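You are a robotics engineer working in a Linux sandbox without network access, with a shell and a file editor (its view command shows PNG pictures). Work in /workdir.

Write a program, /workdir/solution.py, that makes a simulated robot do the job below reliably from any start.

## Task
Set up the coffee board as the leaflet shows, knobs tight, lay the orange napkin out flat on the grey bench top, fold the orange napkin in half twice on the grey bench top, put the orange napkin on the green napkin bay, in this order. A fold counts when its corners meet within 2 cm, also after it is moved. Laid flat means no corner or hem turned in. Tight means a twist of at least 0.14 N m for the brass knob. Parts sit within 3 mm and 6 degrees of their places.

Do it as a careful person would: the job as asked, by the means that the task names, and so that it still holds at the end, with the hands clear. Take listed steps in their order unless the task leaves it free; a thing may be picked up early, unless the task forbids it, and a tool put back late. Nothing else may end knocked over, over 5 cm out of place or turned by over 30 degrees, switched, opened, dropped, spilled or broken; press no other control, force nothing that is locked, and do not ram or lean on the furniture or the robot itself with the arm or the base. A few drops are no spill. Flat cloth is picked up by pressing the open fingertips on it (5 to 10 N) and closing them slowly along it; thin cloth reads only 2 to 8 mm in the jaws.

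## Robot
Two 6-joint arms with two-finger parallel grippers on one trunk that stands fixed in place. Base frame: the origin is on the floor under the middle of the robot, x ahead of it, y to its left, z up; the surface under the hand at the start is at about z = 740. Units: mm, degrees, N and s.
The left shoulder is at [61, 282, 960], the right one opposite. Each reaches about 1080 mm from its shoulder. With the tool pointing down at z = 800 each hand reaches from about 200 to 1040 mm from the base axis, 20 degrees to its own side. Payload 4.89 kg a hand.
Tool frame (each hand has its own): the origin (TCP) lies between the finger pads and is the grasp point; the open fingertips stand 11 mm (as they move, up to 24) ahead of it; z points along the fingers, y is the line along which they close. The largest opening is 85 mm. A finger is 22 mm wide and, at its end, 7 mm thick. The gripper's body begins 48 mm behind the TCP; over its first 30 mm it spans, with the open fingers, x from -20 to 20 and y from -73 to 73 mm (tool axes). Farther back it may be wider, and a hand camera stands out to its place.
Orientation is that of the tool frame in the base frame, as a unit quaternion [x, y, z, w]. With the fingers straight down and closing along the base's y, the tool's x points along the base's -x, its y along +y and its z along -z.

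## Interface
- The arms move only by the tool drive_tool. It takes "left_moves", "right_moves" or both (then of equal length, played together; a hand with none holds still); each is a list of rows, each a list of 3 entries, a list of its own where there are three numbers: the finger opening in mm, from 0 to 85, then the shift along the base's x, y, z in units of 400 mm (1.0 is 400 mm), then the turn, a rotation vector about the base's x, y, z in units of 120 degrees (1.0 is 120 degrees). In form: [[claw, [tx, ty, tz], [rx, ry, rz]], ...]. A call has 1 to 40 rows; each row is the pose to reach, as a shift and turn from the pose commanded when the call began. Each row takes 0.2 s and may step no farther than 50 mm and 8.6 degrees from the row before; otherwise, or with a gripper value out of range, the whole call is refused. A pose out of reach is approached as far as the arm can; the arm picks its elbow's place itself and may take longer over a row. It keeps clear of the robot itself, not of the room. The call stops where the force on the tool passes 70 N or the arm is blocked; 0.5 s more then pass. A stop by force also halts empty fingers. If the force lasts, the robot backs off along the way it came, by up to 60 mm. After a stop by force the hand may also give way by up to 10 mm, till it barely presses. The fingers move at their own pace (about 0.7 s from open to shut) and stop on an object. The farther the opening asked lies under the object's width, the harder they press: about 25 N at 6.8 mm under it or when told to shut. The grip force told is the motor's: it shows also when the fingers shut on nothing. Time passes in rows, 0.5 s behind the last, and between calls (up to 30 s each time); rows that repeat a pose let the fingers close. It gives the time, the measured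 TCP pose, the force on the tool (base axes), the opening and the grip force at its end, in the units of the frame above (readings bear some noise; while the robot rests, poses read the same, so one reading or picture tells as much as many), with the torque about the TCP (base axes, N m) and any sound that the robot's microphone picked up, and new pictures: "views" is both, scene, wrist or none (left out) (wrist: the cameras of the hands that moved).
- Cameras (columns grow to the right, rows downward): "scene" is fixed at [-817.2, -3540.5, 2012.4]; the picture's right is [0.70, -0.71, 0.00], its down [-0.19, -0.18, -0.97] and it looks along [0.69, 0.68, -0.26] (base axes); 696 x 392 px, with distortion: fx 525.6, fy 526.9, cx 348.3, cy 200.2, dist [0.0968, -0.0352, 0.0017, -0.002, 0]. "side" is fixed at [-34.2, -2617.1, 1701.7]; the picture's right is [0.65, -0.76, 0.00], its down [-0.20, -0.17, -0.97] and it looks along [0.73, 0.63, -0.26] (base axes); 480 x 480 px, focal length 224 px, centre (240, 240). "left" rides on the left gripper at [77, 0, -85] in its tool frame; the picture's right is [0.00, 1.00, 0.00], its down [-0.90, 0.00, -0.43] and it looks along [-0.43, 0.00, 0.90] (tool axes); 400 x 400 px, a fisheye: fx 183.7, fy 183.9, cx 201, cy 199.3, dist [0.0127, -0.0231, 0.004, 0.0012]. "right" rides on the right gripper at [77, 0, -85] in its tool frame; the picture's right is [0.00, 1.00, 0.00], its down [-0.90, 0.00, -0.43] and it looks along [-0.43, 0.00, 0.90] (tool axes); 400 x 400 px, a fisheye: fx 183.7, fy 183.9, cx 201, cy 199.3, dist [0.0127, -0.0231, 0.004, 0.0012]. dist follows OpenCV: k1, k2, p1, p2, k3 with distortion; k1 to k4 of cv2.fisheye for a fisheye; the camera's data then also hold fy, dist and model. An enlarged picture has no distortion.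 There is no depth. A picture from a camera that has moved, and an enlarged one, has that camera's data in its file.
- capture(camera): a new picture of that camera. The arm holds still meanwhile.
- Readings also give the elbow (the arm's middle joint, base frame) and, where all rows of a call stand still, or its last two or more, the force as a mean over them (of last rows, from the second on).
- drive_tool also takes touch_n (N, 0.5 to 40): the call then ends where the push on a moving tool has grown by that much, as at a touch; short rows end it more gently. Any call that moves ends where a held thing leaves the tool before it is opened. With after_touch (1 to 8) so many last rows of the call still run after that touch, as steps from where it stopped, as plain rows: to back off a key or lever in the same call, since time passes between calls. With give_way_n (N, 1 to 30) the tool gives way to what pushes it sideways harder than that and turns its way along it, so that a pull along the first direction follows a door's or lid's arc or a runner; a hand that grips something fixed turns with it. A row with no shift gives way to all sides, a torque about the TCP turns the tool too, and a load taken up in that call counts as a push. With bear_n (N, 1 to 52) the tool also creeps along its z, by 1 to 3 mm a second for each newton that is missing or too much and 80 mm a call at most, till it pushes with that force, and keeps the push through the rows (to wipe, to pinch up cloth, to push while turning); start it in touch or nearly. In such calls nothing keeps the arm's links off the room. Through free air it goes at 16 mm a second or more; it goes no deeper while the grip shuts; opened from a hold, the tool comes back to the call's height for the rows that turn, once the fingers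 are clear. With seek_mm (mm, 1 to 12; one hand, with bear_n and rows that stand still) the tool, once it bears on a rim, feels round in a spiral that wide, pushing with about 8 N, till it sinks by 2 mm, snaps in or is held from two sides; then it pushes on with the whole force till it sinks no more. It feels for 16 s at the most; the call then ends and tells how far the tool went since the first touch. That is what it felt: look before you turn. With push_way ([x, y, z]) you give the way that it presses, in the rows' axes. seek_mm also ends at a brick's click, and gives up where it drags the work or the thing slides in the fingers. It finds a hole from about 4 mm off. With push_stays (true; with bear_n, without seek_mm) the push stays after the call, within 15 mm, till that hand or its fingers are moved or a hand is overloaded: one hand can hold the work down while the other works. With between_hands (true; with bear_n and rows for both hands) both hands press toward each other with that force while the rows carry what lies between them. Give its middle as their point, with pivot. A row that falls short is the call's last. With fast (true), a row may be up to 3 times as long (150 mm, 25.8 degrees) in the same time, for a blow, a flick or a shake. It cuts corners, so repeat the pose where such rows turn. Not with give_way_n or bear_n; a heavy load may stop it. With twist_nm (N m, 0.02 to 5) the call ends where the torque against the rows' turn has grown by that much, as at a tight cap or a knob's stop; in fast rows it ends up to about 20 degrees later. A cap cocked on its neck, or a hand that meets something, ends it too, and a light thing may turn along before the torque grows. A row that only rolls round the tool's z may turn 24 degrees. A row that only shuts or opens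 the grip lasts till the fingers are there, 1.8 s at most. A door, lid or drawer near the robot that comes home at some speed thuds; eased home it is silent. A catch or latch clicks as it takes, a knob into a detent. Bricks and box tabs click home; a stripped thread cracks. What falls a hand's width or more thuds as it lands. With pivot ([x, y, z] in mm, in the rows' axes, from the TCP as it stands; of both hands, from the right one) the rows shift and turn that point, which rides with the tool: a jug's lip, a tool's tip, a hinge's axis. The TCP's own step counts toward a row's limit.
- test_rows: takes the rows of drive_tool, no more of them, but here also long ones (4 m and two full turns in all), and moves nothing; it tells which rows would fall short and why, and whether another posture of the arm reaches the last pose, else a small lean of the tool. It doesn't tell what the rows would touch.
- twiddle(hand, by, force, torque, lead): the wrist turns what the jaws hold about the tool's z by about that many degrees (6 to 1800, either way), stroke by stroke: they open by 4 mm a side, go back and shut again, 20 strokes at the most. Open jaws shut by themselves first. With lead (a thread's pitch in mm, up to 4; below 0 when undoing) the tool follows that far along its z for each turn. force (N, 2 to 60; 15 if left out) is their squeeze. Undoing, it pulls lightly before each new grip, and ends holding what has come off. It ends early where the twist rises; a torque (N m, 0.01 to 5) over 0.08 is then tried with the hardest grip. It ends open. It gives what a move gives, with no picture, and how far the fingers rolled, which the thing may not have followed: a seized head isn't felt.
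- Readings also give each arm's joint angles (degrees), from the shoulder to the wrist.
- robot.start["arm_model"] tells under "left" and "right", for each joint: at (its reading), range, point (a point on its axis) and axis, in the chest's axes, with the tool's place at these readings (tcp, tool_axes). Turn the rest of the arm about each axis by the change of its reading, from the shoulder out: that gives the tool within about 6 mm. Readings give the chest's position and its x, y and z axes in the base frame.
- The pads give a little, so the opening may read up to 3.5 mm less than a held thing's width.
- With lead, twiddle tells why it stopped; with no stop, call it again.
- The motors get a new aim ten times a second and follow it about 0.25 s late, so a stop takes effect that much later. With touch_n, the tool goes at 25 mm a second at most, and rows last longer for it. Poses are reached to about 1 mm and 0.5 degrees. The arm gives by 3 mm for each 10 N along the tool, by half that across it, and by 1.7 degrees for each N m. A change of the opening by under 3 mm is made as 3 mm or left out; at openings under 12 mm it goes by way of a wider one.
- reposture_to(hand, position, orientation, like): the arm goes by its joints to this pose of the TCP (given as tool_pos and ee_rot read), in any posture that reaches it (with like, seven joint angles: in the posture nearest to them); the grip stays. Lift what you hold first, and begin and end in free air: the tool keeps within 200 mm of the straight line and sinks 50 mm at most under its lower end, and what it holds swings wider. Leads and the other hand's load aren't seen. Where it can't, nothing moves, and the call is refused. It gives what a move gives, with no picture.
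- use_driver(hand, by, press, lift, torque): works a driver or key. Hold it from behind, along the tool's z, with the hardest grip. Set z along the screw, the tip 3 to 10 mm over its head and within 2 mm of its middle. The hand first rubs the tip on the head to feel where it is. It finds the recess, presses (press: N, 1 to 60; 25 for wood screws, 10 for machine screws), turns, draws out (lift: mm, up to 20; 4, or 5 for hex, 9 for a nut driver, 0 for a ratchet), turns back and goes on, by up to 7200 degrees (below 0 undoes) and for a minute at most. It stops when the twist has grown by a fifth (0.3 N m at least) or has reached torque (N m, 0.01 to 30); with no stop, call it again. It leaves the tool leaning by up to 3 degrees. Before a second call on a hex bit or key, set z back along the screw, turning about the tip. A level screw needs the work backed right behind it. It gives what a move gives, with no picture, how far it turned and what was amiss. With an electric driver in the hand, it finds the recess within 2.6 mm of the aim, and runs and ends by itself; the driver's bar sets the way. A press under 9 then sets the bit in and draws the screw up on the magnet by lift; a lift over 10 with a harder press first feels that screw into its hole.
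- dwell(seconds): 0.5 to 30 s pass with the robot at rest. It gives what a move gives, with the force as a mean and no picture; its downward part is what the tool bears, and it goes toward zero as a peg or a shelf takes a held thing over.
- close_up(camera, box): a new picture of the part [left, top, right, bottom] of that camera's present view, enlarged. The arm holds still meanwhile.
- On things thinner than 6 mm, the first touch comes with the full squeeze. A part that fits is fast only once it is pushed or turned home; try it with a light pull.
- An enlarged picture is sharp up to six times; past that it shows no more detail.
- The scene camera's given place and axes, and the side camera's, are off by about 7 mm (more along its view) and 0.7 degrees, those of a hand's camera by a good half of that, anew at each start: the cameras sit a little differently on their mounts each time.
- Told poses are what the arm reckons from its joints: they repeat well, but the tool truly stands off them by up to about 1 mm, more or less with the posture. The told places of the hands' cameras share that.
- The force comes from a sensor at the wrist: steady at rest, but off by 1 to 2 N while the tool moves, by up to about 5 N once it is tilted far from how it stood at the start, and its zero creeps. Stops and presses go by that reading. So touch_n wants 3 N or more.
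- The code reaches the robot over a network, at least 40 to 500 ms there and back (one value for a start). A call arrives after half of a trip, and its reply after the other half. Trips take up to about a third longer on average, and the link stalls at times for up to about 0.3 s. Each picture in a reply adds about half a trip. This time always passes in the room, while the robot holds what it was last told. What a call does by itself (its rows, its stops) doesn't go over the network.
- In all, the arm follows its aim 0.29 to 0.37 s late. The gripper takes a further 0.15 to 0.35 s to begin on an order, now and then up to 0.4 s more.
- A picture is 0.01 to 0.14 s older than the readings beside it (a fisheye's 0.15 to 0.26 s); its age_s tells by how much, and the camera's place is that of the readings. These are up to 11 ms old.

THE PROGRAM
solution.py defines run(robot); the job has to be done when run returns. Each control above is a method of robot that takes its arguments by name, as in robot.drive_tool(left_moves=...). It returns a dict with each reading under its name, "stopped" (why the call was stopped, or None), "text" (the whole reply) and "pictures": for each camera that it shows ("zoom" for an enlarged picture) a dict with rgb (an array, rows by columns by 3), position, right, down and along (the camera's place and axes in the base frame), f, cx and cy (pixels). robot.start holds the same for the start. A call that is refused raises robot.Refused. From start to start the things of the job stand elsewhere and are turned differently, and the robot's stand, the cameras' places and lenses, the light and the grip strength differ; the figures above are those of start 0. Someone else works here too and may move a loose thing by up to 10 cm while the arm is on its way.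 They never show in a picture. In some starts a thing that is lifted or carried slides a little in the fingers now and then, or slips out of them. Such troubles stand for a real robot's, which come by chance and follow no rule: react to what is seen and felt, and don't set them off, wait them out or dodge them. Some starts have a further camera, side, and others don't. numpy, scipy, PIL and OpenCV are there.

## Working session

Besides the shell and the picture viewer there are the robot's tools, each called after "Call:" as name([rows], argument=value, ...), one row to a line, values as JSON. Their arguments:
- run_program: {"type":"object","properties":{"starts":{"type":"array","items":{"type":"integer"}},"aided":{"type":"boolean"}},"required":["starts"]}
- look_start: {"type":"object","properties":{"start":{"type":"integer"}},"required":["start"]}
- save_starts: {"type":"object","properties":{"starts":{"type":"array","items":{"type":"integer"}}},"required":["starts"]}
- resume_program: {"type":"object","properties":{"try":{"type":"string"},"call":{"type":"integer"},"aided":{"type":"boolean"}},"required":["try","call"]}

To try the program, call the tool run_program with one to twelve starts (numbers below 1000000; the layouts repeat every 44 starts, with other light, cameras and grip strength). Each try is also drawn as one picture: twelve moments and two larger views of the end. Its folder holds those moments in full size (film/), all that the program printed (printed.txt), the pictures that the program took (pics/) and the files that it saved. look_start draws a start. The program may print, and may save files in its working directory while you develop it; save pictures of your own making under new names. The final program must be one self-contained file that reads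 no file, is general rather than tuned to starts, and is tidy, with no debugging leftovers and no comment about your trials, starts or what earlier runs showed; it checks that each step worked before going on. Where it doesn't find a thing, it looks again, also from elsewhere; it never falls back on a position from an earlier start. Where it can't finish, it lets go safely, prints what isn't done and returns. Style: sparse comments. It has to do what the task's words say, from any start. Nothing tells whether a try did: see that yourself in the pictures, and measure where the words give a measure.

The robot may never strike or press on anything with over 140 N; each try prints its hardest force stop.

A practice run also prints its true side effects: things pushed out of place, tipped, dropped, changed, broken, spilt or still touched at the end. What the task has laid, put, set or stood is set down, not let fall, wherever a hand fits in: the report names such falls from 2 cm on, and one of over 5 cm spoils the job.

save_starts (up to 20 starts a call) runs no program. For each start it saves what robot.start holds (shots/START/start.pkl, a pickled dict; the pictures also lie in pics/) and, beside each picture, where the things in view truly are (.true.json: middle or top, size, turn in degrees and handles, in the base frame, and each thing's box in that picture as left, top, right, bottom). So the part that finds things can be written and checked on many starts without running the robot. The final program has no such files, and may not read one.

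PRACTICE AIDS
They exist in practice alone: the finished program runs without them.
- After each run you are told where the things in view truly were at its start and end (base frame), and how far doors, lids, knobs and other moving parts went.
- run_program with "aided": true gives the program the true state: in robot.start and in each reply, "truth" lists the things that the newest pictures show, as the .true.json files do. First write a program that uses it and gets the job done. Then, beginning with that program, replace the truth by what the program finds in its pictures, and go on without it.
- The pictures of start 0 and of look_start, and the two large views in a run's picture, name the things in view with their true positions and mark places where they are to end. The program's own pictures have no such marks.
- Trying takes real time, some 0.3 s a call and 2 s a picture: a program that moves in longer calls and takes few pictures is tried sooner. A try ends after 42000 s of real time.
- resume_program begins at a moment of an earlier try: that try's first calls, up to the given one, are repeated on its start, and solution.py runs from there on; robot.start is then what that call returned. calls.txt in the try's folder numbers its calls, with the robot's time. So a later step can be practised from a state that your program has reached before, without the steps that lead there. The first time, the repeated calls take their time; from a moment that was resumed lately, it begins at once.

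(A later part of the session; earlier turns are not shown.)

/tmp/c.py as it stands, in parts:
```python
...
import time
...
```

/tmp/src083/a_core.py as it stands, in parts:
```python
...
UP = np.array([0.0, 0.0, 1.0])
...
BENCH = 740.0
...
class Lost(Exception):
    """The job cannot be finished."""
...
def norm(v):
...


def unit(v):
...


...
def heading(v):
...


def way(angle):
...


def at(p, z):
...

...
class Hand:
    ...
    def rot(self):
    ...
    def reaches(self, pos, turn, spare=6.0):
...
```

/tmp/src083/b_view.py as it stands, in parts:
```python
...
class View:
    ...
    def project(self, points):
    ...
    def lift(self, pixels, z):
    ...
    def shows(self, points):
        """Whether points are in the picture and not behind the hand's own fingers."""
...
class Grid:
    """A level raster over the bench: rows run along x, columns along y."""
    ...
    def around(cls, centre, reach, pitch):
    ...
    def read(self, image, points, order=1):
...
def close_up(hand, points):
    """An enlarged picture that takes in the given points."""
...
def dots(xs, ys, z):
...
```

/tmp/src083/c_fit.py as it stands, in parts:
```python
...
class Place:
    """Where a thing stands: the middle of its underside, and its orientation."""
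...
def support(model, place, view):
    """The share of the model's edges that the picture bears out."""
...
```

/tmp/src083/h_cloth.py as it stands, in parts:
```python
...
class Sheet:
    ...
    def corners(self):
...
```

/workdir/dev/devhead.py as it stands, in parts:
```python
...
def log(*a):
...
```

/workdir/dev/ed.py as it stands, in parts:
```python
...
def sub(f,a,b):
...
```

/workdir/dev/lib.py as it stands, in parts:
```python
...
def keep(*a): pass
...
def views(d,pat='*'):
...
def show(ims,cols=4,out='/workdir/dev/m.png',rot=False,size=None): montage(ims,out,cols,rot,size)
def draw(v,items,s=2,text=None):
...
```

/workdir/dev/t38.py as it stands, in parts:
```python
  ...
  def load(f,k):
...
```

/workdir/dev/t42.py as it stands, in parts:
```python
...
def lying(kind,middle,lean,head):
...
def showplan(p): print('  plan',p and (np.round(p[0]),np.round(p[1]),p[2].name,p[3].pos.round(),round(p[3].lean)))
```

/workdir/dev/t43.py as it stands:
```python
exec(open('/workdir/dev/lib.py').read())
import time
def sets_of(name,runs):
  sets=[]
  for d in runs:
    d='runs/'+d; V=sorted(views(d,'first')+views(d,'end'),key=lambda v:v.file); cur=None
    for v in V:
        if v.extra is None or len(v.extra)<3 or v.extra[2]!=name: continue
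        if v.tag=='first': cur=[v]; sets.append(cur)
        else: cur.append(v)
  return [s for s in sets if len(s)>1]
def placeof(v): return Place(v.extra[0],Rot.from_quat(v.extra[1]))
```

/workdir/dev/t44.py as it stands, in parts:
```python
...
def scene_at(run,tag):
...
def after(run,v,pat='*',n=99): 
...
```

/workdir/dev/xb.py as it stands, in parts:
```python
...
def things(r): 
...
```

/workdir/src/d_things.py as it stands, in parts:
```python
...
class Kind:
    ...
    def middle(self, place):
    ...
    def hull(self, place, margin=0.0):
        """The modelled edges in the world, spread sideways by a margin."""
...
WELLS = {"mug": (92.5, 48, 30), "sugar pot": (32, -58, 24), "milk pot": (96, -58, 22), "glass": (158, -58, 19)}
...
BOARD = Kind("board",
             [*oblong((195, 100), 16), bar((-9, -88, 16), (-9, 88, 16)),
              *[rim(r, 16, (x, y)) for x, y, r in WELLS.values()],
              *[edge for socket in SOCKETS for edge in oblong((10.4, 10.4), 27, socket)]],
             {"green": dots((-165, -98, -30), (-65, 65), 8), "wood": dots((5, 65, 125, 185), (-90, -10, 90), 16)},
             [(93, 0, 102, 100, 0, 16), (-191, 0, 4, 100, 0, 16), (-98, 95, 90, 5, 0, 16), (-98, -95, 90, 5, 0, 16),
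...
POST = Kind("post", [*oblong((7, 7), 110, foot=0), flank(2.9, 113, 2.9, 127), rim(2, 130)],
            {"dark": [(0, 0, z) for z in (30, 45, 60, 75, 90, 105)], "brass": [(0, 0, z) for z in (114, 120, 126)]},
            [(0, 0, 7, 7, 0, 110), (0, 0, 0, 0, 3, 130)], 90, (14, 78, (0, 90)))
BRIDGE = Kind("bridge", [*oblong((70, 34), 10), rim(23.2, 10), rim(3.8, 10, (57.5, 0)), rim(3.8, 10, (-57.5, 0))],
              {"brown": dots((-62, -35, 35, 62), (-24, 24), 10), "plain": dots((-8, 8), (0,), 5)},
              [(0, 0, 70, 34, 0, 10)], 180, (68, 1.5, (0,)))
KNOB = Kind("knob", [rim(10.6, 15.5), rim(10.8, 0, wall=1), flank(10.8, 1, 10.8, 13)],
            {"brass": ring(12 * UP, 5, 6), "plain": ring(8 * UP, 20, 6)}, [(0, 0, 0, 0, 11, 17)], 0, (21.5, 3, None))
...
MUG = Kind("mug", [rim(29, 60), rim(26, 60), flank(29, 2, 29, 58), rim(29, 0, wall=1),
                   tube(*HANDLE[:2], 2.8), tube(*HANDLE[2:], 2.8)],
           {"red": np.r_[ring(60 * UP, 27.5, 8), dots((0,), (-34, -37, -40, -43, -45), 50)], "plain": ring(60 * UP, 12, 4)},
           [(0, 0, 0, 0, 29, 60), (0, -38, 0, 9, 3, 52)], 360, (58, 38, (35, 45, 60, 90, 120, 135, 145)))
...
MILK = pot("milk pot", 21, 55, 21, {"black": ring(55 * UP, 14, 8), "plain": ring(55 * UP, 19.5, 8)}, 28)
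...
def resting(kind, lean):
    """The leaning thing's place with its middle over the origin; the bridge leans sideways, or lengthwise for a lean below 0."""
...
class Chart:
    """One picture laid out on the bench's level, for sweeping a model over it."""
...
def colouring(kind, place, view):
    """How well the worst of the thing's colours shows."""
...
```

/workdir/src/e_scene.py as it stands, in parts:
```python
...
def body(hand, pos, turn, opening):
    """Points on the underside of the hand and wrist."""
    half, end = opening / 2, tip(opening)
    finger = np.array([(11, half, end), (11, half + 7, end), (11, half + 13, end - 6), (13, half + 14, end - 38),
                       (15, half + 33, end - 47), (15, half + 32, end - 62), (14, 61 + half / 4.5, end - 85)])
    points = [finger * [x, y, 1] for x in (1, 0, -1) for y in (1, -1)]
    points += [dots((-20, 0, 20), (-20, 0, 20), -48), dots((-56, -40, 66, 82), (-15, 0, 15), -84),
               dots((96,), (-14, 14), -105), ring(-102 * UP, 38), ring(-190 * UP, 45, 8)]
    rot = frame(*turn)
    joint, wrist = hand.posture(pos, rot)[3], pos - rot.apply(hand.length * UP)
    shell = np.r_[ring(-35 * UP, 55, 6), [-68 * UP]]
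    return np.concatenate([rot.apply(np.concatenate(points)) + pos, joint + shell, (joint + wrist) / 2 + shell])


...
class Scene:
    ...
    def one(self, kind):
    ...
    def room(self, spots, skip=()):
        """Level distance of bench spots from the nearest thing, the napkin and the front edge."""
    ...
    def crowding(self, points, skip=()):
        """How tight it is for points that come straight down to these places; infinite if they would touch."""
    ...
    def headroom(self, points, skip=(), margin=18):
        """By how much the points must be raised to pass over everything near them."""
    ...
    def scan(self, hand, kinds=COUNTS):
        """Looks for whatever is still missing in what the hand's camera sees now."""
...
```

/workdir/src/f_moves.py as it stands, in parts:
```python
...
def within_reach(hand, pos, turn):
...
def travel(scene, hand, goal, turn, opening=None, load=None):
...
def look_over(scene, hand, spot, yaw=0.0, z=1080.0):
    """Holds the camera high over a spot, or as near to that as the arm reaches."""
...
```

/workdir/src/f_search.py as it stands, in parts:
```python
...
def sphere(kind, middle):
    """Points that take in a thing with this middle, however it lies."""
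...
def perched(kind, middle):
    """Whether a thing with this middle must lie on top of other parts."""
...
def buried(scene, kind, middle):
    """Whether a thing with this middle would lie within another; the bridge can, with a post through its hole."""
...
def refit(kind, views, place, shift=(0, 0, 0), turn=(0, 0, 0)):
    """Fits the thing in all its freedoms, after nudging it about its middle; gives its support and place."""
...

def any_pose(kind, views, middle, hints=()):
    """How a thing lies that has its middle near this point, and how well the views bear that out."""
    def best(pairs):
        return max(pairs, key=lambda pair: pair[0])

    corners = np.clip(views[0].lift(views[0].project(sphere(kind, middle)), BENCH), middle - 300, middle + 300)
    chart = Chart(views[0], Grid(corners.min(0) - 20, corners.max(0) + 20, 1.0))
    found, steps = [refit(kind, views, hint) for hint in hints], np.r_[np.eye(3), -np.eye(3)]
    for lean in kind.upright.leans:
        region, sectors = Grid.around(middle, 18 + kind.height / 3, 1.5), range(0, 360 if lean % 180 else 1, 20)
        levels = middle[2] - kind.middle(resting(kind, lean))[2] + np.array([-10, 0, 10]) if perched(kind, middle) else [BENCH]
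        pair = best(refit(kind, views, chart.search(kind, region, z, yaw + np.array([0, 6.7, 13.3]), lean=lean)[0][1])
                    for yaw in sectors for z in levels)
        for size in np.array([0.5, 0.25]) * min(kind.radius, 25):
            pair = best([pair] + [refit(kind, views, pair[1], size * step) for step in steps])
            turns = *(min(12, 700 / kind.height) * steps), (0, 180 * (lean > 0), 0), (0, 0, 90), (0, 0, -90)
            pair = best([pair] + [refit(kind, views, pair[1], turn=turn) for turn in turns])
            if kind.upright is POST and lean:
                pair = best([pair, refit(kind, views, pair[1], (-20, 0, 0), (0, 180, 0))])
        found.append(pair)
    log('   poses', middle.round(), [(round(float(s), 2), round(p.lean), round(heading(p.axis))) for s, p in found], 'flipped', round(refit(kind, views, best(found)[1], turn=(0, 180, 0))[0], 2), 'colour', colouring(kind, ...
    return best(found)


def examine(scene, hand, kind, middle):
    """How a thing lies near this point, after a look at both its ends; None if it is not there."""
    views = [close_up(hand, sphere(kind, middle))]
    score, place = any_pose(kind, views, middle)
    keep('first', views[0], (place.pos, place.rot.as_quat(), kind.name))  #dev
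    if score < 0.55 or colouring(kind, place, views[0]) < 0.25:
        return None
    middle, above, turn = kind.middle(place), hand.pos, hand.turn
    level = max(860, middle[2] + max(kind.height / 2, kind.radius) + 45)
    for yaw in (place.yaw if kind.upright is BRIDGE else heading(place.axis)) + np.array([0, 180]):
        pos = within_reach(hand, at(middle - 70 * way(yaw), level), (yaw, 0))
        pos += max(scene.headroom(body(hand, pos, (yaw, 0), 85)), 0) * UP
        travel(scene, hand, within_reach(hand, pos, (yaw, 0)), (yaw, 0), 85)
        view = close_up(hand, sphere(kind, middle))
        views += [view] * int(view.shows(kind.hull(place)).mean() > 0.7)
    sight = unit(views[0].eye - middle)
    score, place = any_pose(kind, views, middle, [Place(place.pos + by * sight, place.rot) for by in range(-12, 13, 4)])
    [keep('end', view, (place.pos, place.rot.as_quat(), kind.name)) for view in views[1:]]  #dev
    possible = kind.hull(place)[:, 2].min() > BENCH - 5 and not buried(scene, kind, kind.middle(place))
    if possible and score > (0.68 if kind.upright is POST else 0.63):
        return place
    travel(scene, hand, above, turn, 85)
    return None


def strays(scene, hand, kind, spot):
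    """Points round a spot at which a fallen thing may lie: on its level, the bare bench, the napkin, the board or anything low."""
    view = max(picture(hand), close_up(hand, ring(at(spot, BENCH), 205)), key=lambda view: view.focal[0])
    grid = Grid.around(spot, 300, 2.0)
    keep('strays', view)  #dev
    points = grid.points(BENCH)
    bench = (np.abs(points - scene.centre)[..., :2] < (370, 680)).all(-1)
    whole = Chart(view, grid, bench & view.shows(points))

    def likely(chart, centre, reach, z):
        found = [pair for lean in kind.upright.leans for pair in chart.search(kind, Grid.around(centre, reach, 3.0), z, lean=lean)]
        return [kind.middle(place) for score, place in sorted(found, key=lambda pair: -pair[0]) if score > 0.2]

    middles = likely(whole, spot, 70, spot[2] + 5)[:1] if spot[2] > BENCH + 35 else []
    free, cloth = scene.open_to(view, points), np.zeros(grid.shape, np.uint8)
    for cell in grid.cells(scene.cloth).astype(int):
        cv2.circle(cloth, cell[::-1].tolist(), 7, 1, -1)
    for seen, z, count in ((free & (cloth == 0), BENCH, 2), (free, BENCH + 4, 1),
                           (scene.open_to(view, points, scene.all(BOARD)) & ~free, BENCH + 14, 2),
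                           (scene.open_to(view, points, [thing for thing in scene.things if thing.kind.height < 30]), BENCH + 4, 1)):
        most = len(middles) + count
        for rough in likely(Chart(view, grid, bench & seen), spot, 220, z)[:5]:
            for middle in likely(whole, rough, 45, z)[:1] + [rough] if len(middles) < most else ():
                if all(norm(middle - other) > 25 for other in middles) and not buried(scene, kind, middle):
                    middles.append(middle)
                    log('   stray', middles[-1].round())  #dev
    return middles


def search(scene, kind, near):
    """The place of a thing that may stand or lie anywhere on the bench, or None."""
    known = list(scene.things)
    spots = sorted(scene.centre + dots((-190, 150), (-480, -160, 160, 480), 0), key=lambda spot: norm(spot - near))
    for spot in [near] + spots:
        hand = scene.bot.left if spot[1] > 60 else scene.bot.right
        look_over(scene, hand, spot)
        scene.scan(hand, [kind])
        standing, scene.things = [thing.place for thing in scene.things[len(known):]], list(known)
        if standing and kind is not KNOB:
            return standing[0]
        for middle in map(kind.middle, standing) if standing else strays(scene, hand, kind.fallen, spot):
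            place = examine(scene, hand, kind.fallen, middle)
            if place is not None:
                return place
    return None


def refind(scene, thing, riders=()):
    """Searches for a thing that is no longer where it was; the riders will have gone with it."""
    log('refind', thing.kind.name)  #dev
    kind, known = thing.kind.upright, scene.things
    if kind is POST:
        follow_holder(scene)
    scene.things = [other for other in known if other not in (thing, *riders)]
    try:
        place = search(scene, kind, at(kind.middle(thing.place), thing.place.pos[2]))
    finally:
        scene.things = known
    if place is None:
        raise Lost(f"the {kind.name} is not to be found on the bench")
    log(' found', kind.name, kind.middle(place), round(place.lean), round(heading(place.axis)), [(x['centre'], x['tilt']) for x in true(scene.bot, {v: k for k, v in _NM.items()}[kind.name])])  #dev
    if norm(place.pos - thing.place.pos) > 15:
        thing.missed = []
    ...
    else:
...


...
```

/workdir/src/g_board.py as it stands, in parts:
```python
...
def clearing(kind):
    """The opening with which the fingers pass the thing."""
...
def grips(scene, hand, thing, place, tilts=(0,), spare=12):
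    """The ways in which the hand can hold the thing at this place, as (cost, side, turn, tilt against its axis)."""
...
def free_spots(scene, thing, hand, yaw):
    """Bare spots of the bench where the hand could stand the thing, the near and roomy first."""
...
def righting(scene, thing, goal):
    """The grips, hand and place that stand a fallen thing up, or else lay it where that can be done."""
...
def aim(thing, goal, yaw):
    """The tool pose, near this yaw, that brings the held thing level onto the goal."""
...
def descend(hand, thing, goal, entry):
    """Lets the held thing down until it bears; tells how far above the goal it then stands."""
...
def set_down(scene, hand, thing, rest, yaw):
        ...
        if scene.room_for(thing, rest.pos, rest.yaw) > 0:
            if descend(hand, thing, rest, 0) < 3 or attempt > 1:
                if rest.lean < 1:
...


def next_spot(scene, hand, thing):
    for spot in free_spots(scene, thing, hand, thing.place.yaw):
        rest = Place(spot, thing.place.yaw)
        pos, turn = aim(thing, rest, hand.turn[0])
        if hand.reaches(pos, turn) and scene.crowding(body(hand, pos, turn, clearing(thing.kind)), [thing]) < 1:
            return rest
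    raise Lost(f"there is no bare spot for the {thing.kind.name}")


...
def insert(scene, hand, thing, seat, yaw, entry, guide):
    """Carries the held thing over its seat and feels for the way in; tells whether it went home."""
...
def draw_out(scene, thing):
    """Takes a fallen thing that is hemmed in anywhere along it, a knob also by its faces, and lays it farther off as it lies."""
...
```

```bash
cd /workdir; python3 - <<'E'
import glob,re
for f in sorted(glob.glob('runs/083*/log.txt')):
    L=open(f).read().split('\n')
    for i,l in enumerate(L):
        if l.startswith(' found') and 'poses' in L[i-1]:
            s=max(float(x) for x in re.findall(r'\(([-\d.]+),',L[i-1])); s0=max([float(x) for x in re.findall(r'\(([-\d.]+),',L[i-2])] or [0])
            print(f[14:18],s0,s,L[i-1].split('colour')[1],l[7:140])
E
grep -A60 "DROP post" runs/083_start103/log.txt | grep poses | tail -8 | cut -c1-150
cat > /tmp/d.py <<'E'
exec(open('/workdir/dev/t44.py').read())
for k,run,tag,K in (('c','083_start95',227,BRIDGE),('d','083_start98',236,BRIDGE),('a','083_start102',113,MUG)):
    sc=scene_at(run,tag); th=sc.one(K); p,q=pickle.load(open(f'/tmp/pose_{k}.pkl','rb')); th.kind,th.place=K.fallen,Place(p,Rot.from_quat(q))
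    if K is MUG: th.place=lying(K.fallen,(744,255,786),65,130)
    goal=sc.one(BOARD).place*Place(at(WELLS['mug'],118 if K is BRIDGE else 8))
    for h in sc.bot.hands: print(h.name,[(round(g[0],2),np.round(g[2]),g[3]) for g in sorted(grips(sc,h,th,th.place,[0,15,-15,30,-30,38,-38,45,-45,52,-52,70,-70]))[:5]])
    showplan(righting(sc,th,goal))
E
python3 /tmp/d.py
```

```text
100/ 0.8 0.81  0.73 post [853.96 182.23 760.19] 91 139 [([853.0, 183.0, 763.0], 90), ([752.0, -313.0, 811.0], 0)]
100/ 1.16 1.13  1.0 post [899.14 481.63 746.82] 90 154 [([899.0, 481.0, 747.0], 90), ([752.0, -313.0, 811.0], 0)]
100/ 1.21 1.07  0.62 post [745.83  48.4  766.6 ] 98 -176 [([820.0, 168.0, 813.0], 0), ([746.0, 49.0, 767.0], 97)]
100/ 0.81 0.83  1.0 sugar pot [614.18 198.79 762.87] 90 -179 [([614.0, 199.0, 763.0], 90)]
101/ 1.01 0.97  0.88 post [737.64 125.26 767.09] 97 134 [([771.0, 187.0, 813.0], 0), ([737.0, 125.0, 768.0], 96)]
101/ 1.11 1.04  0.85 knob [ 942.2  -330.99  748.28] 178 52 [([771.0, 187.0, 881.0], 0), ([942.0, -332.0, 748.0], 180)]
102/ 0.83 0.83  1.0 bridge [762.42 237.85 872.4 ] 9 95 [([762.0, 238.0, 873.0], 9)]
102/ 0.87 0.77  0.89 knob [789.99 -97.23 747.64] 6 -40 [([732.0, -182.0, 748.0], 0), ([789.0, -98.0, 748.0], 0)]
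102/ 0.87 0.65  0.33 lid [684.86 498.63 764.85] 16 -88 [([685.0, 499.0, 764.0], 16)]
103/ 0.88 0.73  0.5 post [798.82 602.75 748.75] 90 -180 [([822.0, 332.0, 813.0], 0), ([858.0, -77.0, 811.0], 0)]
105/ 1.21 1.16  0.74 post [710.68 271.33 763.47] 90 -95 [([710.0, 271.0, 763.0], 90), ([648.0, -138.0, 811.0], 0)]
105/ 1.21 1.07  0.83 post [814.53 -56.87 747.95] 86 2 [([748.0, 337.0, 813.0], 0), ([818.0, -58.0, 747.0], 90)]
106/ 1.03 1.05  0.83 post [695.48 254.83 761.86] 90 102 [([696.0, 255.0, 763.0], 90), ([883.0, -194.0, 811.0], 0)]
106/ 0.87 0.94  0.6 post [702.64 281.02 763.62] 89 86 [([703.0, 280.0, 763.0], 90), ([883.0, -194.0, 811.0], 0)]
106/ 0.85 1.04  1.0 post [841.64  17.78 747.75] 89 92 [([749.0, 237.0, 813.0], 0), ([842.0, 17.0, 747.0], 90)]
106/ 0.92 0.98  1.0 post [ 611.65 -299.58  747.53] 89 92 [([749.0, 237.0, 813.0], 0), ([612.0, -301.0, 747.0], 90)]
106/ 0.84 0.81  0.89 knob [ 583.08 -309.67  748.15] 4 -55 [([699.0, -274.0, 748.0], 0), ([584.0, -310.0, 748.0], 0)]
106/ 0.82 0.85  1.0 knob [ 757.69 -325.85  748.05] 5 163 [([758.0, -327.0, 748.0], 0), ([749.0, 237.0, 881.0], 0)]
106/ 0.88 0.73  0.0 lid [636.9  296.76 765.23] 16 89 [([638.0, 297.0, 765.0], 17)]
107/ 0.95 0.84  0.99 knob [ 735.66 -350.11  747.78] 6 162 [([741.0, 204.0, 881.0], 0), ([737.0, -351.0, 748.0], 0)]
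107/ 1.13 0.64  0.72 filter [643.26 200.95 770.75] 48 -27 [([645.0, 202.0, 771.0], 47)]
107/ 1.16 1.04  0.83 filter [462.69  93.6  761.18] 56 -114 [([464.0, 94.0, 761.0], 56)]
108/ 1.05 1.08  1.0 post [910.27  30.21 746.04] 92 18 [([797.0, 356.0, 813.0], 0), ([910.0, 30.0, 747.0], 90)]
108/ 1.12 1.04  0.99 knob [ 796.8  -112.04  748.18] 178 132 [([797.0, -112.0, 748.0], 180), ([737.0, -95.0, 748.0], 0)]
108/ 0.89 0.96  0.74 knob [667.75 129.78 750.63] 87 -153 [([797.0, 357.0, 881.0], 0), ([668.0, 130.0, 751.0], 86)]
108/ 0.83 0.91  0.91 knob [ 676.31 -126.27  750.61] 93 -85 [([797.0, 357.0, 881.0], 0), ([677.0, -126.0, 751.0], 90)]
95/l 1.21 1.12  1.0 post [744.31 202.61 747.19] 90 -166 [([763.0, 412.0, 813.0], 0), ([744.0, 202.0, 747.0], 90)]
95/l 1.18 1.18  0.76 post [ 630.97 -120.07  747.06] 91 -166 [([763.0, 412.0, 813.0], 0), ([632.0, -120.0, 747.0], 90)]
96/l 0.98 1.06  0.92 post [819.64  12.22 804.69] 0 11 [([820.0, 12.0, 805.0], 0), ([915.0, -230.0, 811.0], 0)]
96/l 0.92 0.99  1.0 post [ 857.15 -100.48  747.45] 90 91 [([752.0, 198.0, 813.0], 0), ([857.0, -101.0, 747.0], 90)]
96/l 0.95 0.98  1.0 post [ 731.1  -300.91  746.16] 90 91 [([752.0, 198.0, 813.0], 0), ([731.0, -301.0, 747.0], 90)]
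96/l 1.0 0.94  1.0 knob [730.71  11.72 748.18] 178 23 [([731.0, 12.0, 748.0], 180), ([824.0, -288.0, 748.0], 0)]
96/l 0.78 0.81  0.86 knob [723.51 -13.57 750.32] 87 -51 [([753.0, 198.0, 881.0], 0), ([723.0, -13.0, 751.0], 86)]
96/l 1.05 1.0  0.95 knob [691.    24.02 747.66] 180 57 []
96/l 0.85 0.89  1.0 knob [717.18  -3.71 750.3 ] 88 113 [([753.0, 198.0, 881.0], 0), ([717.0, -4.0, 751.0], 86)]
96/l 0.9 0.83  0.9 knob [724.23 -89.22 748.15] 4 38 [([753.0, 198.0, 881.0], 0), ([724.0, -89.0, 748.0], 0)]
96/l 0.64 0.67  0.82 filter [676.57 130.66 774.7 ] 65 177 [([677.0, 131.0, 775.0], 65)]
97/l 0.79 0.88  0.78 mug [778.   600.6  769.24] 90 -4 [([777.0, 590.0, 767.0], 90)]
97/l 0.81 0.84  0.94 mug [750.96 679.65 769.39] 90 91 [([760.0, 679.0, 763.0], 90)]
97/l 0.91 0.91  1.0 bridge [711.83 263.95 761.09] 0 10 [([712.0, 264.0, 761.0], 180)]
97/l 0.99 1.0  0.94 knob [840.14  63.47 748.6 ] 179 -98 [([840.0, 64.0, 748.0], 180), ([878.0, -173.0, 748.0], 0)]
97/l 0.99 1.04  0.94 knob [ 680.7  -208.67  748.19] 178 104 [([807.0, 344.0, 881.0], 0), ([681.0, -209.0, 748.0], 180)]
97/l 0.83 0.77  1.0 dripper [705.85 349.94 784.64] 76 152 [([706.0, 350.0, 784.0], 76)]
97/l 0.9 0.8  0.93 milk pot [715.09 296.9  776.3 ] 113 -147 [([714.0, 297.0, 776.0], 68)]
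98/l 1.16 1.1  0.83 post [898.16 208.63 747.4 ] 91 85 [([899.0, 208.0, 747.0], 90), ([951.0, -101.0, 811.0], 0)]
98/l 1.05 0.98  0.96 post [ 621.54 -259.11  747.57] 89 85 [([622.0, -260.0, 747.0], 90), ([951.0, -101.0, 811.0], 0)]
98/l 1.22 1.13  1.0 post [ 859.91 -178.11  746.99] 89 -93 [([801.0, 358.0, 813.0], 0), ([860.0, -178.0, 747.0], 90)]
   poses [922. 412. 764.] [(0.82, 12, 145), (0.38, 88, 105), (0.64, 82, -93)] flipped 0.74 colour 0.62
   poses [921. 392. 810.] [(0.44, 6, 152), (0.39, 83, 89), (0.65, 90, -92)] flipped 0.47 colour 0.72
   poses [841. 349. 819.] [(0.76, 8, 72), (0.49, 95, 91), (0.49, 78, 91)] flipped 1.22 colour 0.92
   poses [832. 347. 804.] [(0.29, 3, -117), (0.43, 90, 91), (0.39, 88, 91)] flipped 0.41 colour 0.73
   poses [826. 379. 819.] [(0.74, 4, 59), (0.5, 90, -90), (0.42, 77, -170)] flipped 0.0 colour 1.0
   poses [838. 347. 804.] [(0.37, 1, 157), (0.44, 90, 91), (0.47, 83, 90)] flipped 0.44 colour 0.67
   poses [859. 538. 809.] [(0.88, 4, 119), (0.5, 90, 91), (0.5, 78, 91)] flipped 0.59 colour 0.97
   poses [860. 539. 803.] [(0.34, 2, 83), (0.54, 89, 91), (0.73, 90, -180)] flipped 0.48 colour 0.5
left [(np.float64(0.51), array([96., 36., 49.]), 0), (np.float64(0.55), array([  96.,   36., -131.]), 0), (np.float64(0.58), array([80., 47., 37.]), 15), (np.float64(0.62), array([  80.,   47., -143.]), -15), (np.float64(0.84), array([-178.,   32.,  125.]), -45)]
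right [(np.float64(0.51), array([96., 36., 49.]), 0), (np.float64(0.55), array([  96.,   36., -131.]), 0), (np.float64(0.58), array([80., 47., 37.]), 15)]
  plan (array([96., 36., 49.]), array([-91.,   0.]), 'left', array([911., 660., 740.]), 0)
left [(np.float64(0.37), array([ 89.,  34., 166.]), 0), (np.float64(0.38), array([ 89.,  34., -14.]), 0), (np.float64(0.41), array([ 94.,  49., 169.]), -15), (np.float64(0.42), array([ 94.,  49., -11.]), 15), (np.float64(0.9), array([ 79.,  20., 156.]), 15)]
right [(np.float64(0.37), array([ 89.,  34., 166.]), 0), (np.float64(0.38), array([ 89.,  34., -14.]), 0), (np.float64(0.41), array([ 94.,  49., 169.]), -15), (np.float64(0.42), array([ 94.,  49., -11.]), 15)]
  plan (array([ 89.,  34., 166.]), array([88.,  0.]), 'right', array([802.,  60., 740.]), 0)
left []
right []
  plan None
```

```bash
cd /workdir; python3 - <<'E'
import sys; sys.path.insert(0,'dev')
from ed import sub
sub('src/e_scene.py','''(15, half + 33, end - 47), (15, half + 32, end - 62), (14, 61 + half / 4.5, end - 85)])''','''(15, half + 33, end - 47), (15, half + 32, end - 62), (14, 61 + half / 4.5, end - 85),
                       (19, half + 5, end - 43), (19, half / 2 + 10, end / 2 - 47)])''')
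sub('src/f_search.py','''        levels = middle[2] - kind.middle(resting(kind, lean))[2] + np.array([-10, 0, 10]) if perched(kind, middle) else [BENCH]
''','''        levels = [BENCH] if lean else BENCH + np.array([0, 8, 16])
        if perched(kind, middle):
            levels = middle[2] - kind.middle(resting(kind, lean))[2] + np.array([-10, 0, 10])
''')
sub('src/f_search.py','0.68 if kind.upright is POST','0.77 if kind.upright is POST')
sub('src/g_board.py','''if descend(hand, thing, rest, 0) < 3 or attempt > 1:''','''if descend(hand, thing, rest, 0) < (3 if rest.lean < 1 else 12) or attempt > 1:''')
sub('src/g_board.py','''    for spot in free_spots(scene, thing, hand, thing.place.yaw):
        rest = Place(spot, thing.place.yaw)
        pos, turn = aim(thing, rest, hand.turn[0])
        if hand.reaches(pos, turn) and scene.crowding(body(hand, pos, turn, clearing(thing.kind)), [thing]) < 1:
            return rest
    raise Lost(f"there is no bare spot for the {thing.kind.name}")''','''    """A bare place for the held thing: upright if the hand can manage that, else as it lies in the fingers."""
    kind, place, spots = thing.kind, thing.place, free_spots(scene, thing, hand, thing.place.yaw)
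    foot = place.pos - at(kind.middle(place), kind.hull(place)[:, 2].min())
    for rest in [Place(spot, place.yaw) for spot in spots] + [Place(spot + foot, place.rot) for spot in spots]:
        pos, turn = aim(thing, rest, hand.turn[0])
        if hand.reaches(pos, turn) and scene.crowding(body(hand, pos + 3 * UP, turn, clearing(kind)), [thing]) < 1:
            if scene.room(kind.hull(rest), [thing]).min() > 3:
                return rest
    raise Lost(f"there is no bare spot for the {kind.name}")''')
E
cat >> /tmp/d.py <<'E'
park=lambda *a:1/0
try: print(draw_out(sc,th))
except ZeroDivisionError: pass
run='083_start103'
L=after(run,46,'*'); 
for i,v in enumerate(L):
    if v.tag=='first' and norm(np.array(v.extra[0])[:2]-(830,345))<25:
        s,p=any_pose(POST.fallen,[v],np.array([841.,349,819])); m=POST.middle(p); sight=unit(v.eye-m)
        s,p=any_pose(POST.fallen,L[i:i+3],m,[Place(p.pos+by*sight,p.rot) for by in range(-12,13,4)]); print(s,POST.middle(p),p.lean,[x.tag for x in L[i:i+3]]); break
E
python3 /tmp/d.py
```

```text
left [(np.float64(0.58), array([80., 47., 37.]), 15), (np.float64(0.62), array([  80.,   47., -143.]), -15), (np.float64(0.76), array([96., 36., 49.]), 0), (np.float64(0.8), array([  96.,   36., -131.]), 0), (np.float64(1.3), array([-152.,   51.,  145.]), -70)]
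right [(np.float64(0.58), array([80., 47., 37.]), 15), (np.float64(0.76), array([96., 36., 49.]), 0), (np.float64(0.8), array([  96.,   36., -131.]), 0)]
  plan (array([80., 47., 37.]), array([89., 15.]), 'left', array([ 671., -160.,  740.]), 0)
left [(np.float64(0.37), array([ 89.,  34., 166.]), 0), (np.float64(0.38), array([ 89.,  34., -14.]), 0), (np.float64(0.41), array([ 94.,  49., 169.]), -15), (np.float64(0.42), array([ 94.,  49., -11.]), 15), (np.float64(0.9), array([ 79.,  20., 156.]), 15)]
right [(np.float64(0.37), array([ 89.,  34., 166.]), 0), (np.float64(0.38), array([ 89.,  34., -14.]), 0), (np.float64(0.41), array([ 94.,  49., 169.]), -15), (np.float64(0.42), array([ 94.,  49., -11.]), 15)]
  plan (array([ 89.,  34., 166.]), array([88.,  0.]), 'right', array([802.,  60., 740.]), 0)
left []
right []
  plan None
draw out mug left [757.98 238.34 785.52] (np.float64(130.0), 0) 58 [127.  345.   -7.3]
   poses [841. 349. 819.] [(0.43, 2, 138), (0.49, 96, 91), (0.49, 78, 91)] flipped 0.47 colour 0.7981584659881061
   poses [872. 412. 751.] [(0.4, 100, 91), (0.38, 97, 91), (0.39, 90, 91), (0.43, 90, 91), (0.36, 98, 91), (0.38, 99, 91), (0.3, 97, 91), (0.4, 7, -171), (0.4, 105, -97), (0.5, 95, -89)] flipped 0.48 colour 0.5
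0.4988902158193256 [861.13 470.87 750.  ] 95.18780143436828 ['first', 'end', 'end']
```

```bash
cd /workdir; python3 - <<'E'
import sys; sys.path.insert(0,'dev')
from ed import sub
sub('src/f_search.py','range(0, 360 if lean % 180 else 1, 20)','range(0, 360 if lean % 180 else kind.period or 1, 20)')
E
python3 /tmp/d.py | tail -3;  cat >> /tmp/d.py <<'E'
show([draw(x,[(POST.edges,Place((822,332,748),-11))],1) for x in L[i:i+3]],3,size=400)
E
python3 /tmp/d.py >/dev/null
```

```text
   poses [841. 349. 819.] [(0.91, 6, 53), (0.49, 96, 91), (0.49, 78, 91)] flipped 0.0 colour 0.75
   poses [831. 344. 804.] [(0.33, 6, 47), (0.3, 7, 48), (0.34, 8, 48), (0.36, 8, 50), (0.29, 7, 48), (0.32, 8, 46), (0.3, 7, 44), (0.3, 2, -163), (0.43, 90, 91), (0.45, 92, 91)] flipped 0.43 colour 0.7257410544488164
0.45474602366031275 [872.47 404.79 747.13] 92.12816160661055 ['first', 'end', 'end']
```

View /workdir/dev/m.png

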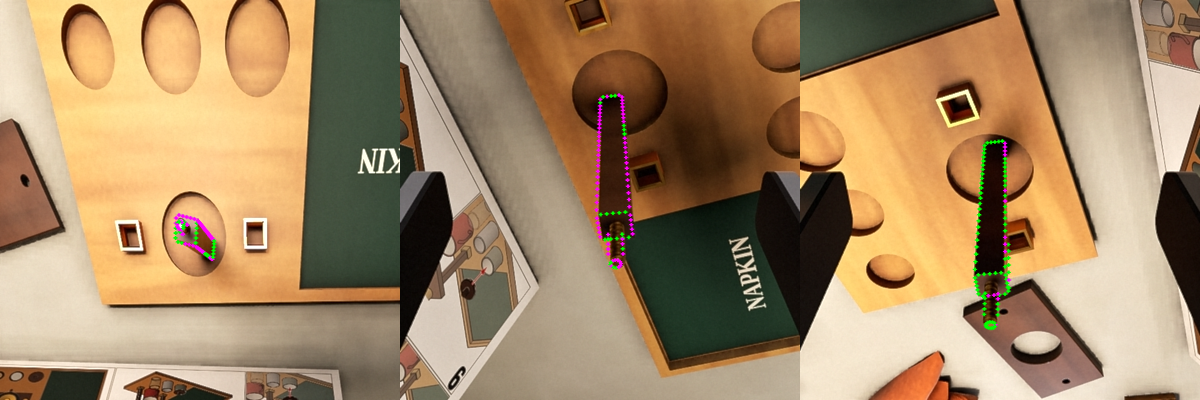

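```bash
cd /workdir; python3 - <<'E'
import sys; sys.path.insert(0,'dev')
from ed import sub
sub('src/f_search.py','''        pair = best(refit(kind, views, chart.search(kind, region, z, yaw + np.array([0, 6.7, 13.3]), lean=lean)[0][1])
                    for yaw in sectors for z in levels)''','''        pair = best(refit(kind, views, chart.search(look, region, z, yaw + np.array([0, 6.7, 13.3]), lean=lean)[0][1])
                    for yaw in sectors for z in levels for look in ([kind] if lean else [kind, kind.upright]))''')
E
sed -i 's/chart.search(look, region/chart.search(model, region/; s/for look in (\[kind\] if lean/for model in ([kind] if lean/' src/f_search.py; python3 /tmp/d.py | tail -3
```

```text
   poses [841. 349. 819.] [(0.85, 4, 68), (0.49, 96, 91), (0.49, 78, 91)] flipped 0.0 colour 0.8333333333333334
   poses [834. 347. 825.] [(0.28, 4, 53), (0.32, 4, 61), (0.33, 6, 52), (0.29, 5, 62), (0.26, 4, 64), (0.27, 3, 60), (0.29, 3, 86), (0.36, 4, -7), (0.44, 91, -90), (0.44, 91, -90)] flipped 0.44 colour 0.8232677131891251
0.44090484902610116 [872.02 404.72 747.94] 90.75015437202936 ['first', 'end', 'end']
```

```bash
cd /workdir; python3 - <<'E'
import sys; sys.path.insert(0,'dev')
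from ed import sub
sub('src/f_search.py','''chart.search(model, region, z, yaw + np.array([0, 6.7, 13.3]), lean=lean)[0][1])
                    for yaw in sectors for z in levels for model in ([kind] if lean else [kind, kind.upright]))''','''chart.search(kind, region, z, yaw + np.array([0, 6.7, 13.3]), lean=lean)[0][1])
                    for yaw in sectors for z in levels for chart in charts[:1 if lean else 3])''')
sub('src/f_search.py','''    corners = np.clip(views[0].lift(views[0].project(sphere(kind, middle)), BENCH), middle - 300, middle + 300)
    chart = Chart(views[0], Grid(corners.min(0) - 20, corners.max(0) + 20, 1.0))
''','''    areas = [np.clip(view.lift(view.project(sphere(kind, middle)), BENCH), middle - 300, middle + 300) for view in views]
    charts = [Chart(view, Grid(area.min(0) - 20, area.max(0) + 20, 1.0)) for view, area in zip(views, areas)]
''')
E
python3 /tmp/d.py | tail -3; cat /tmp/a.py | head -30
```

```text
   poses [841. 349. 819.] [(0.91, 6, 53), (0.49, 96, 91), (0.49, 78, 91)] flipped 0.0 colour 0.75
   poses [831. 344. 804.] [(0.33, 6, 47), (0.3, 7, 48), (0.34, 8, 48), (0.36, 8, 50), (0.29, 7, 48), (0.32, 8, 46), (0.3, 7, 44), (0.3, 2, -163), (0.43, 90, 91), (0.45, 92, 91)] flipped 0.43 colour 0.7257410544488164
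0.45474602366031275 [872.47 404.79 747.13] 92.12816160661055 ['first', 'end', 'end']
exec(open('/workdir/dev/t43.py').read())
M=([-1.05, -2.95, -3.23,  0.03, -0.26, -0.13],np.array([171.03, 164.43, 139.91]))
S=[([picview('076_start145',k,*M) for k in (188,190,194)],np.array([768,85,772.]))]
for s in sets_of('post','061_start29 061_start34 061_start36 061_start37 065_start107 073_start123 075_start123 077_start139'.split())+[x[-1] for x in [sets_of('post',[r]) for r in ('065_start101','065_start110','065_start112')]]:
    S.append((s,POST.middle(placeof(s[-1]))))
ims=[]
for s,m in S:
    t=time.time(); sc,p=any_pose(POST.fallen,s,m); f=refit(POST.fallen,s,p,(-20,0,0),(0,180,0))[0]; print(round(sc,2),round(f,2),round(time.time()-t))
    ims.append(draw(s[0],[(POST.edges,p)],1,f'{sc:.2f} {f:.2f}'))
show(ims,6,size=280)
```

```bash
cd /workdir; cat > /tmp/e.py <<'E'
exec(open('/workdir/dev/t44.py').read())
L=after('083_start103',46,'*')
i=[i for i,v in enumerate(L) if v.tag=='first' and norm(np.array(v.extra[0])[:2]-(830,345))<25][0]; V=L[i:i+3]
print([v.eye for v in V])
s,p=refit(POST.fallen,V,Place((822,332,748),-11)); print(s,p.pos,p.yaw,p.lean)
s,p=refit(POST.fallen,V[:1],Place((822,332,748),-11)); print(s,p.pos,p.yaw,p.lean)
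m=np.array([831.,344,804])
for v in V:
    a=np.clip(v.lift(v.project(sphere(POST, m)), BENCH), m - 300, m + 300); c=Chart(v,Grid(a.min(0)-20,a.max(0)+20,1.))
    for K in (POST,POST.fallen):
        r=c.search(K,Grid.around(m,61,1.5),748,np.arange(0,90,6.7))[0]; print(r[0],r[1].pos,r[1].yaw)
E
python3 /tmp/e.py
```

```text
[array([ 856.96,  379.47, 1147.38]), array([784.98, 208.01, 995.75]), array([878.84, 486.48, 995.76])]
1.0966217665818698 [821.56 332.74 748.14] -13.099550558211206 0.1946600799235496
1.1259993644137132 [821.36 332.7  748.52] -11.914481185012306 0.04912128533918757
0.58059925 [834.5 349.  748. ] 40.19999999999999
0.64153403 [837.5 347.5 748. ] 26.80000000000001
0.7466928 [821. 331. 748.] 80.39999999999998
0.5154089 [876.5 310.  748. ] 0.0
0.30894414 [840.5 365.5 748. ] 20.100000000000023
0.51917887 [848.  371.5 748. ] 0.0
```

```bash
cd /workdir; python3 - <<'E'
import sys; sys.path.insert(0,'dev')
from ed import sub
sub('src/f_search.py','''        pair = best(refit(kind, views, chart.search(kind, region, z, yaw + np.array([0, 6.7, 13.3]), lean=lean)[0][1])
                    for yaw in sectors for z in levels for chart in charts[:1 if lean else 3])''','''        tries = [(kind, charts[0], yaws[k:k + 3]) for k in range(0, len(yaws), 3)]
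        tries += [(kind.upright, chart, yaws) for chart in charts if not lean]
        pair = best(refit(kind, views, chart.search(model, region, z, sector, lean=lean)[0][1])
                    for model, chart, sector in tries for z in levels)''')
sub('src/f_search.py','''region, sectors = Grid.around(middle, 18 + kind.height / 3, 1.5), range(0, 360 if lean % 180 else kind.period or 1, 20)''','''region, yaws = Grid.around(middle, 18 + kind.height / 3, 1.5), np.arange(0, 360 if lean % 180 else kind.period or 1, 6.7)''')
E
python3 /tmp/d.py | tail -3; (python3 /tmp/a.py 2>&1 | grep -v poses | tr '\n' ';') ; python3 /tmp/c.py c | tail -1
```

```text
   poses [841. 349. 819.] [(0.77, 3, 83), (0.6, 87, -89), (0.5, 76, 91)] flipped 0.5 colour 0.9166666666666666
   poses [835. 347. 820.] [(0.33, 3, 65), (0.3, 2, 82), (0.29, 3, 76), (0.3, 3, 89), (0.29, 4, 83), (0.27, 5, 75), (0.31, 4, 75), (1.1, 0, -134), (0.44, 89, 91), (0.44, 89, 91)] flipped 0.35 colour 0.4166666666666667
1.1001623678102828 [821.4  332.56 813.13] 0.18381618841231956 ['first', 'end', 'end']
0.77 0.53 4;0.93 0.27 5;1.1 0.7 5;0.7 0.64 5;0.6 0.49 4;0.93 0.81 4;1.1 0.39 4;1.11 0.68 4;1.09 0.8 4;1.09 0.75 5;0.96 0.73 4;0.59 0.46 4;0.5607094338269738 [755.55 285.43 781.52] 33.53686550074117 50.529141203893715 False t 13.785037755966187
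```

```bash
cd /workdir; python3 - <<'E'
s=open('src/f_search.py').read()
a=s.index('def any_pose'); b=s.index('def strays')
s=s[:a]+'''def likeliest(pairs):
    return max(pairs, key=lambda pair: pair[0])


def polish(kind, views, starts):
    """The best fit near any of these places, with its support."""
    pair, steps = likeliest(refit(kind, views, start) for start in starts), np.r_[np.eye(3), -np.eye(3)]
    for size in np.array([0.5, 0.25]) * min(kind.radius, 25):
        lying = pair[1].lean > 15 and kind.upright is not BRIDGE
        pair = likeliest([pair] + [refit(kind, views, pair[1], size * step) for step in steps])
        turns = *(min(12, 700 / kind.height) * steps), (0, 180 * lying, 0), (0, 0, 90), (0, 0, -90)
        pair = likeliest([pair] + [refit(kind, views, pair[1], turn=turn) for turn in turns])
        if kind.upright is POST and lying:
            pair = likeliest([pair, refit(kind, views, pair[1], (-20, 0, 0), (0, 180, 0))])
    return pair


def any_pose(kind, views, middle, hints=()):
    """How a thing lies that has its middle near this point, and how well the views bear that out."""
    areas = [np.clip(view.lift(view.project(sphere(kind, middle)), BENCH), middle - 300, middle + 300) for view in views]
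    charts = [Chart(view, Grid(area.min(0) - 20, area.max(0) + 20, 1.0)) for view, area in zip(views, areas)]
    found, region = [polish(kind, views, hints)] if hints else [], Grid.around(middle, 18 + kind.height / 3, 1.5)
    for lean in kind.upright.leans:
        yaws = np.arange(0, 360 if lean % 180 else kind.period or 1, 6.7)
        levels = [BENCH] if lean else BENCH + np.array([0, 8, 16])
        if perched(kind, middle):
            levels = middle[2] - kind.middle(resting(kind, lean))[2] + np.array([-10, 0, 10])
        tries = [(kind, charts[0], yaws[k:k + 3]) for k in range(0, len(yaws), 3)]
        tries += [(kind.upright, chart, yaws) for chart in charts if not lean]
        found.append(polish(kind, views, [chart.search(model, region, z, sector, lean=lean)[0][1]
                                          for model, chart, sector in tries for z in levels]))
    log('   poses', middle.round(), [(round(float(s), 2), round(p.lean), round(heading(p.axis))) for s, p in found], 'colour', colouring(kind, likeliest(found)[1], views[0]))  #dev
    return likeliest(found)


def examine(scene, hand, kind, middle):
    """How a thing lies near this point after a look at both its ends, and how well the views bear that out."""
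    views = [close_up(hand, sphere(kind, middle))]
    score, place = any_pose(kind, views, middle)
    keep('first', views[0], (place.pos, place.rot.as_quat(), kind.name))  #dev
    if score < 0.55 or colouring(kind, place, views[0]) < 0.25:
        return 0.0, None
    middle = kind.middle(place)
    level = max(860, middle[2] + max(kind.height / 2, kind.radius) + 45)
    for yaw in (place.yaw if kind.upright is BRIDGE else heading(place.axis)) + np.array([0, 180]):
        pos = within_reach(hand, at(middle - 70 * way(yaw), level), (yaw, 0))
        pos += max(scene.headroom(body(hand, pos, (yaw, 0), 85)), 0) * UP
        travel(scene, hand, within_reach(hand, pos, (yaw, 0)), (yaw, 0), 85)
        view = close_up(hand, sphere(kind, middle))
        views += [view] * int(view.shows(kind.hull(place)).mean() > 0.7)
    sight = unit(views[0].eye - middle)
    score, place = any_pose(kind, views, middle, [Place(place.pos + by * sight, place.rot) for by in range(-24, 25, 4)])
    [keep('end', view, (place.pos, place.rot.as_quat(), kind.name)) for view in views[1:]]  #dev
    return score * (kind.hull(place)[:, 2].min() > BENCH - 5 and not buried(scene, kind, kind.middle(place))), place


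'''+s[b:]
a=s.index('def search'); b=s.index('def refind')
s=s[:a]+'''def search(scene, kind, near):
    """The place of a thing that may stand or lie anywhere on the bench, or None; a doubtful find waits for a second look."""
    known, best = list(scene.things), (0.68 if kind is POST else 0.63, None)
    spots = sorted(scene.centre + dots((-190, 150), (-480, -160, 160, 480), 0), key=lambda spot: norm(spot - near))
    for spot in [near] + spots:
        hand = scene.bot.left if spot[1] > 60 else scene.bot.right
        look_over(scene, hand, spot)
        scene.scan(hand, [kind])
        standing, scene.things = [thing.place for thing in scene.things[len(known):]], list(known)
        if standing and kind is not KNOB:
            return standing[0]
        for middle in map(kind.middle, standing) if standing else strays(scene, hand, kind.fallen, spot):
            look_over(scene, hand, spot)
            best = likeliest([best, examine(scene, hand, kind.fallen, middle)])
            if best[0] > 0.77:
                return best[1]
        if best[1] is not None and spot is not near:
            break
    return best[1]


'''+s[b:]
open('src/f_search.py','w').write(s)
E
sed -i 's/range(-12,13,4)/range(-24,25,4)/' /tmp/c.py /tmp/d.py
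for k in a c d; do python3 /tmp/c.py $k 2>&1 | tail -3 & done; wait; (python3 /tmp/a.py 2>&1 | grep -v poses | tr '\n' ';')
```

```text
   poses [749. 247. 783.] [(0.49, 9, -177), (0.47, 88, 132), (0.91, 65, 130)] colour 0.7777777777777778
   poses [744. 255. 786.] [(0.68, 114, -50), (0.24, 2, -131), (0.31, 89, -40), (0.68, 114, -50)] colour 0.6712890466054281
0.6848929434111625 [743.15 255.57 785.83] 114.3266147445814 120.42712731029405 False t 17.23996877670288
   poses [810. 251. 772.] [(0.47, 7, 155), (0.54, 17, -42), (0.47, 24, -105), (0.54, 72, -12), (0.52, 22, -70), (0.93, 34, -89)] colour 0.8627844665731703
   poses [795. 232. 785.] [(0.85, 34, -91), (0.44, 8, 22), (0.44, 30, -157), (0.33, 45, -175), (0.36, 61, -2), (0.42, 22, -64), (0.85, 34, -91)] colour 0.8737789690494537
0.853538687894661 [795.31 232.87 787.85] 34.21563428225095 100.99205210928437 False t 21.04675555229187
   poses [773. 276. 766.] [(0.49, 31, -169), (0.51, 29, -47), (0.61, 41, -61), (0.48, 55, -56), (0.49, 33, -154), (0.51, 30, -134)] colour 0.8624128954751151
   poses [754. 288. 764.] [(0.84, 36, -84), (0.32, 4, -45), (0.31, 27, 129), (0.34, 38, -39), (0.33, 60, -169), (0.56, 34, -83), (0.44, 27, -94)] colour 0.8650571065289634
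0.8418082260504002 [754.97 286.42 787.08] 35.75854792789959 52.26735789839012 False t 21.60316252708435
0.77 0.53 4;0.93 0.27 5;1.1 0.7 5;0.7 0.64 5;0.6 0.49 5;0.93 0.81 4;1.1 0.39 4;1.11 0.68 4;1.09 0.8 5;1.09 0.75 4;0.96 0.73 4;0.59 0.46 4;
```

```bash
cd /workdir; grep -A22 "DROP milk" runs/083_start97/log.txt | grep -v stray | cut -c1-200; grep -n "def lathe" -A32 src/c_fit.py | cut -d- -f2-; cat > /tmp/e.py <<'E'
exec(open('/workdir/dev/t44.py').read())
ims=[]
V=[v for v in after('083_start97',150,'*') if v.tag in('first','end') and v.extra[2]=='milk pot'][-3:]
W=after('083_start102',42,'first',1)+after('083_start102',42,'end',2)
for K,V,p in ((MILK.fallen,V,placeof(V[-1])),(MUG.fallen,W,lying(MUG.fallen,(743.15,255.57,785.83),114.3,-50))):
    for t in (0,180):
        s,q=refit(K,V,p,turn=(0,t,0)); print(s,q.lean,[round(support(K.edges,q,v),2) for v in V])
        ims+=[draw(v,[(K.edges,q)],1,f'{q.lean:.0f}') for v in V]
show(ims,6,size=300)
E
python3 /tmp/e.py
```

```text
DROP milk pot 6 [699.1 287.5 838.5] 581 1303.2
 trouble the held thing left the tool 34.0 [699.1 287.5 838.5] [{'name': 'milk pot', 'centre': [714.0, 297.0, 776.0], 'size': [42.0, 42.0, 55.0], 'yaw': -61.0, 'tilt': 68, 'foot_top_z': [743.0, 810.0]
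   check milk pot [696.43 290.2  748.  ] -92.7 0.38 0.16
   check milk pot [696.23 292.34 748.  ] -92.7 0.26 0.3
   check milk pot [699.22 287.01 748.  ] -92.7 0.2 0.1
  call 588 1318.3 v 182
refind milk pot
   check milk pot [1078.  -411.4  740. ] 0.0 0.1 0.9
   check milk pot [1087.31 -409.82  740.  ] 0.0 0.09 0.76
   poses [748. 119. 761.] [(0.14, 7, 98), (0.37, 87, -158)] flipped 0.18 colour 1.0
   poses [748. 146. 761.] [(0.18, 5, 78), (0.39, 87, -157)] flipped 0.22 colour 1.0
   poses [637. 467. 765.] [(0.26, 6, 64), (0.64, 92, -3)] flipped 0.38 colour 1.0
   poses [638. 473. 764.] [(0.23, 5, 61), (0.26, 92, -3)] flipped 0.21 colour 0.94
   poses [709. 293. 775.] [(0.48, 2, -113), (0.67, 85, -59)] flipped 0.51 colour 0.67
   poses [718. 303. 750.] [(0.31, 4, 16), (0.38, 90, 107)] flipped 0.36 colour 0.73
   poses [637. 404. 775.] [(0.2, 2, 5), (0.6, 92, -3)] flipped 0.3 colour 1.0
88:def lathe(profile, mark):
    """The edges of a turned thing from any side; the profile runs from the foot up, and mark is a further circle."""
    radii, heights = np.array(profile, float).T
    circles = [rim(*circle)(1e4 * UP) for circle in (*profile, mark)]
    walls = [flank(*low, *high) for low, high in zip(profile, profile[1:]) if high[1] - low[1] > 8]

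    def seen(eye):
        pairs = np.concatenate(circles + [wall(eye) for wall in walls])
        sight = pairs[:, :1] + unit(eye - pairs[:, :1]) * np.arange(1.5, 80, 1.5)[:, None]
        return pairs[(norm(sight[..., :2]) > np.interp(sight[..., 2], heights, radii, 0, 0) - 0.2).all(1)]
    return seen


def mouth(radius, z):
    """A circle on a thing's top or foot, where that end is in full view."""
    pairs = rim(radius, z)(1e4 * UP)
    return lambda eye: pairs if unit(eye - z * UP)[2] * np.sign(z - 1) > 0.25 else pairs[:0]


def outline(model, place, view):
    eye = place.local(view.eye)
    pairs = np.concatenate([edge(eye) for edge in model])
    return pairs if len(pairs) else np.array([[eye, eye + UP]]) * 2


def edge_profiles(view, pairs, reach):
    """Edge strength across each projected model edge, from reach (mm) before it to reach after it."""
    pixels = view.project(pairs)
    along = unit(pixels[:, 1] - pixels[:, 0])
    across, pixels = along[:, ::-1] * [1, -1], pixels[:, 0]
    scale = view.focal[0] / np.median(norm(pairs[:, 0] - view.eye))
    half = int(np.ceil(max(reach * scale, 1.5))) + 4
    steps = np.arange(-half, half + 1.0)
0.23627391193882197 83.13871120426342 [0.03, 0.09, 0.53]
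0.20000954446358818 97.1233345550837 [0.03, 0.03, 0.48]
0.6785543268377131 114.30947544186763 [0.76, 0.5, 0.7]
0.6363654202675518 65.22645826047942 [0.53, 0.35, 0.71]
```

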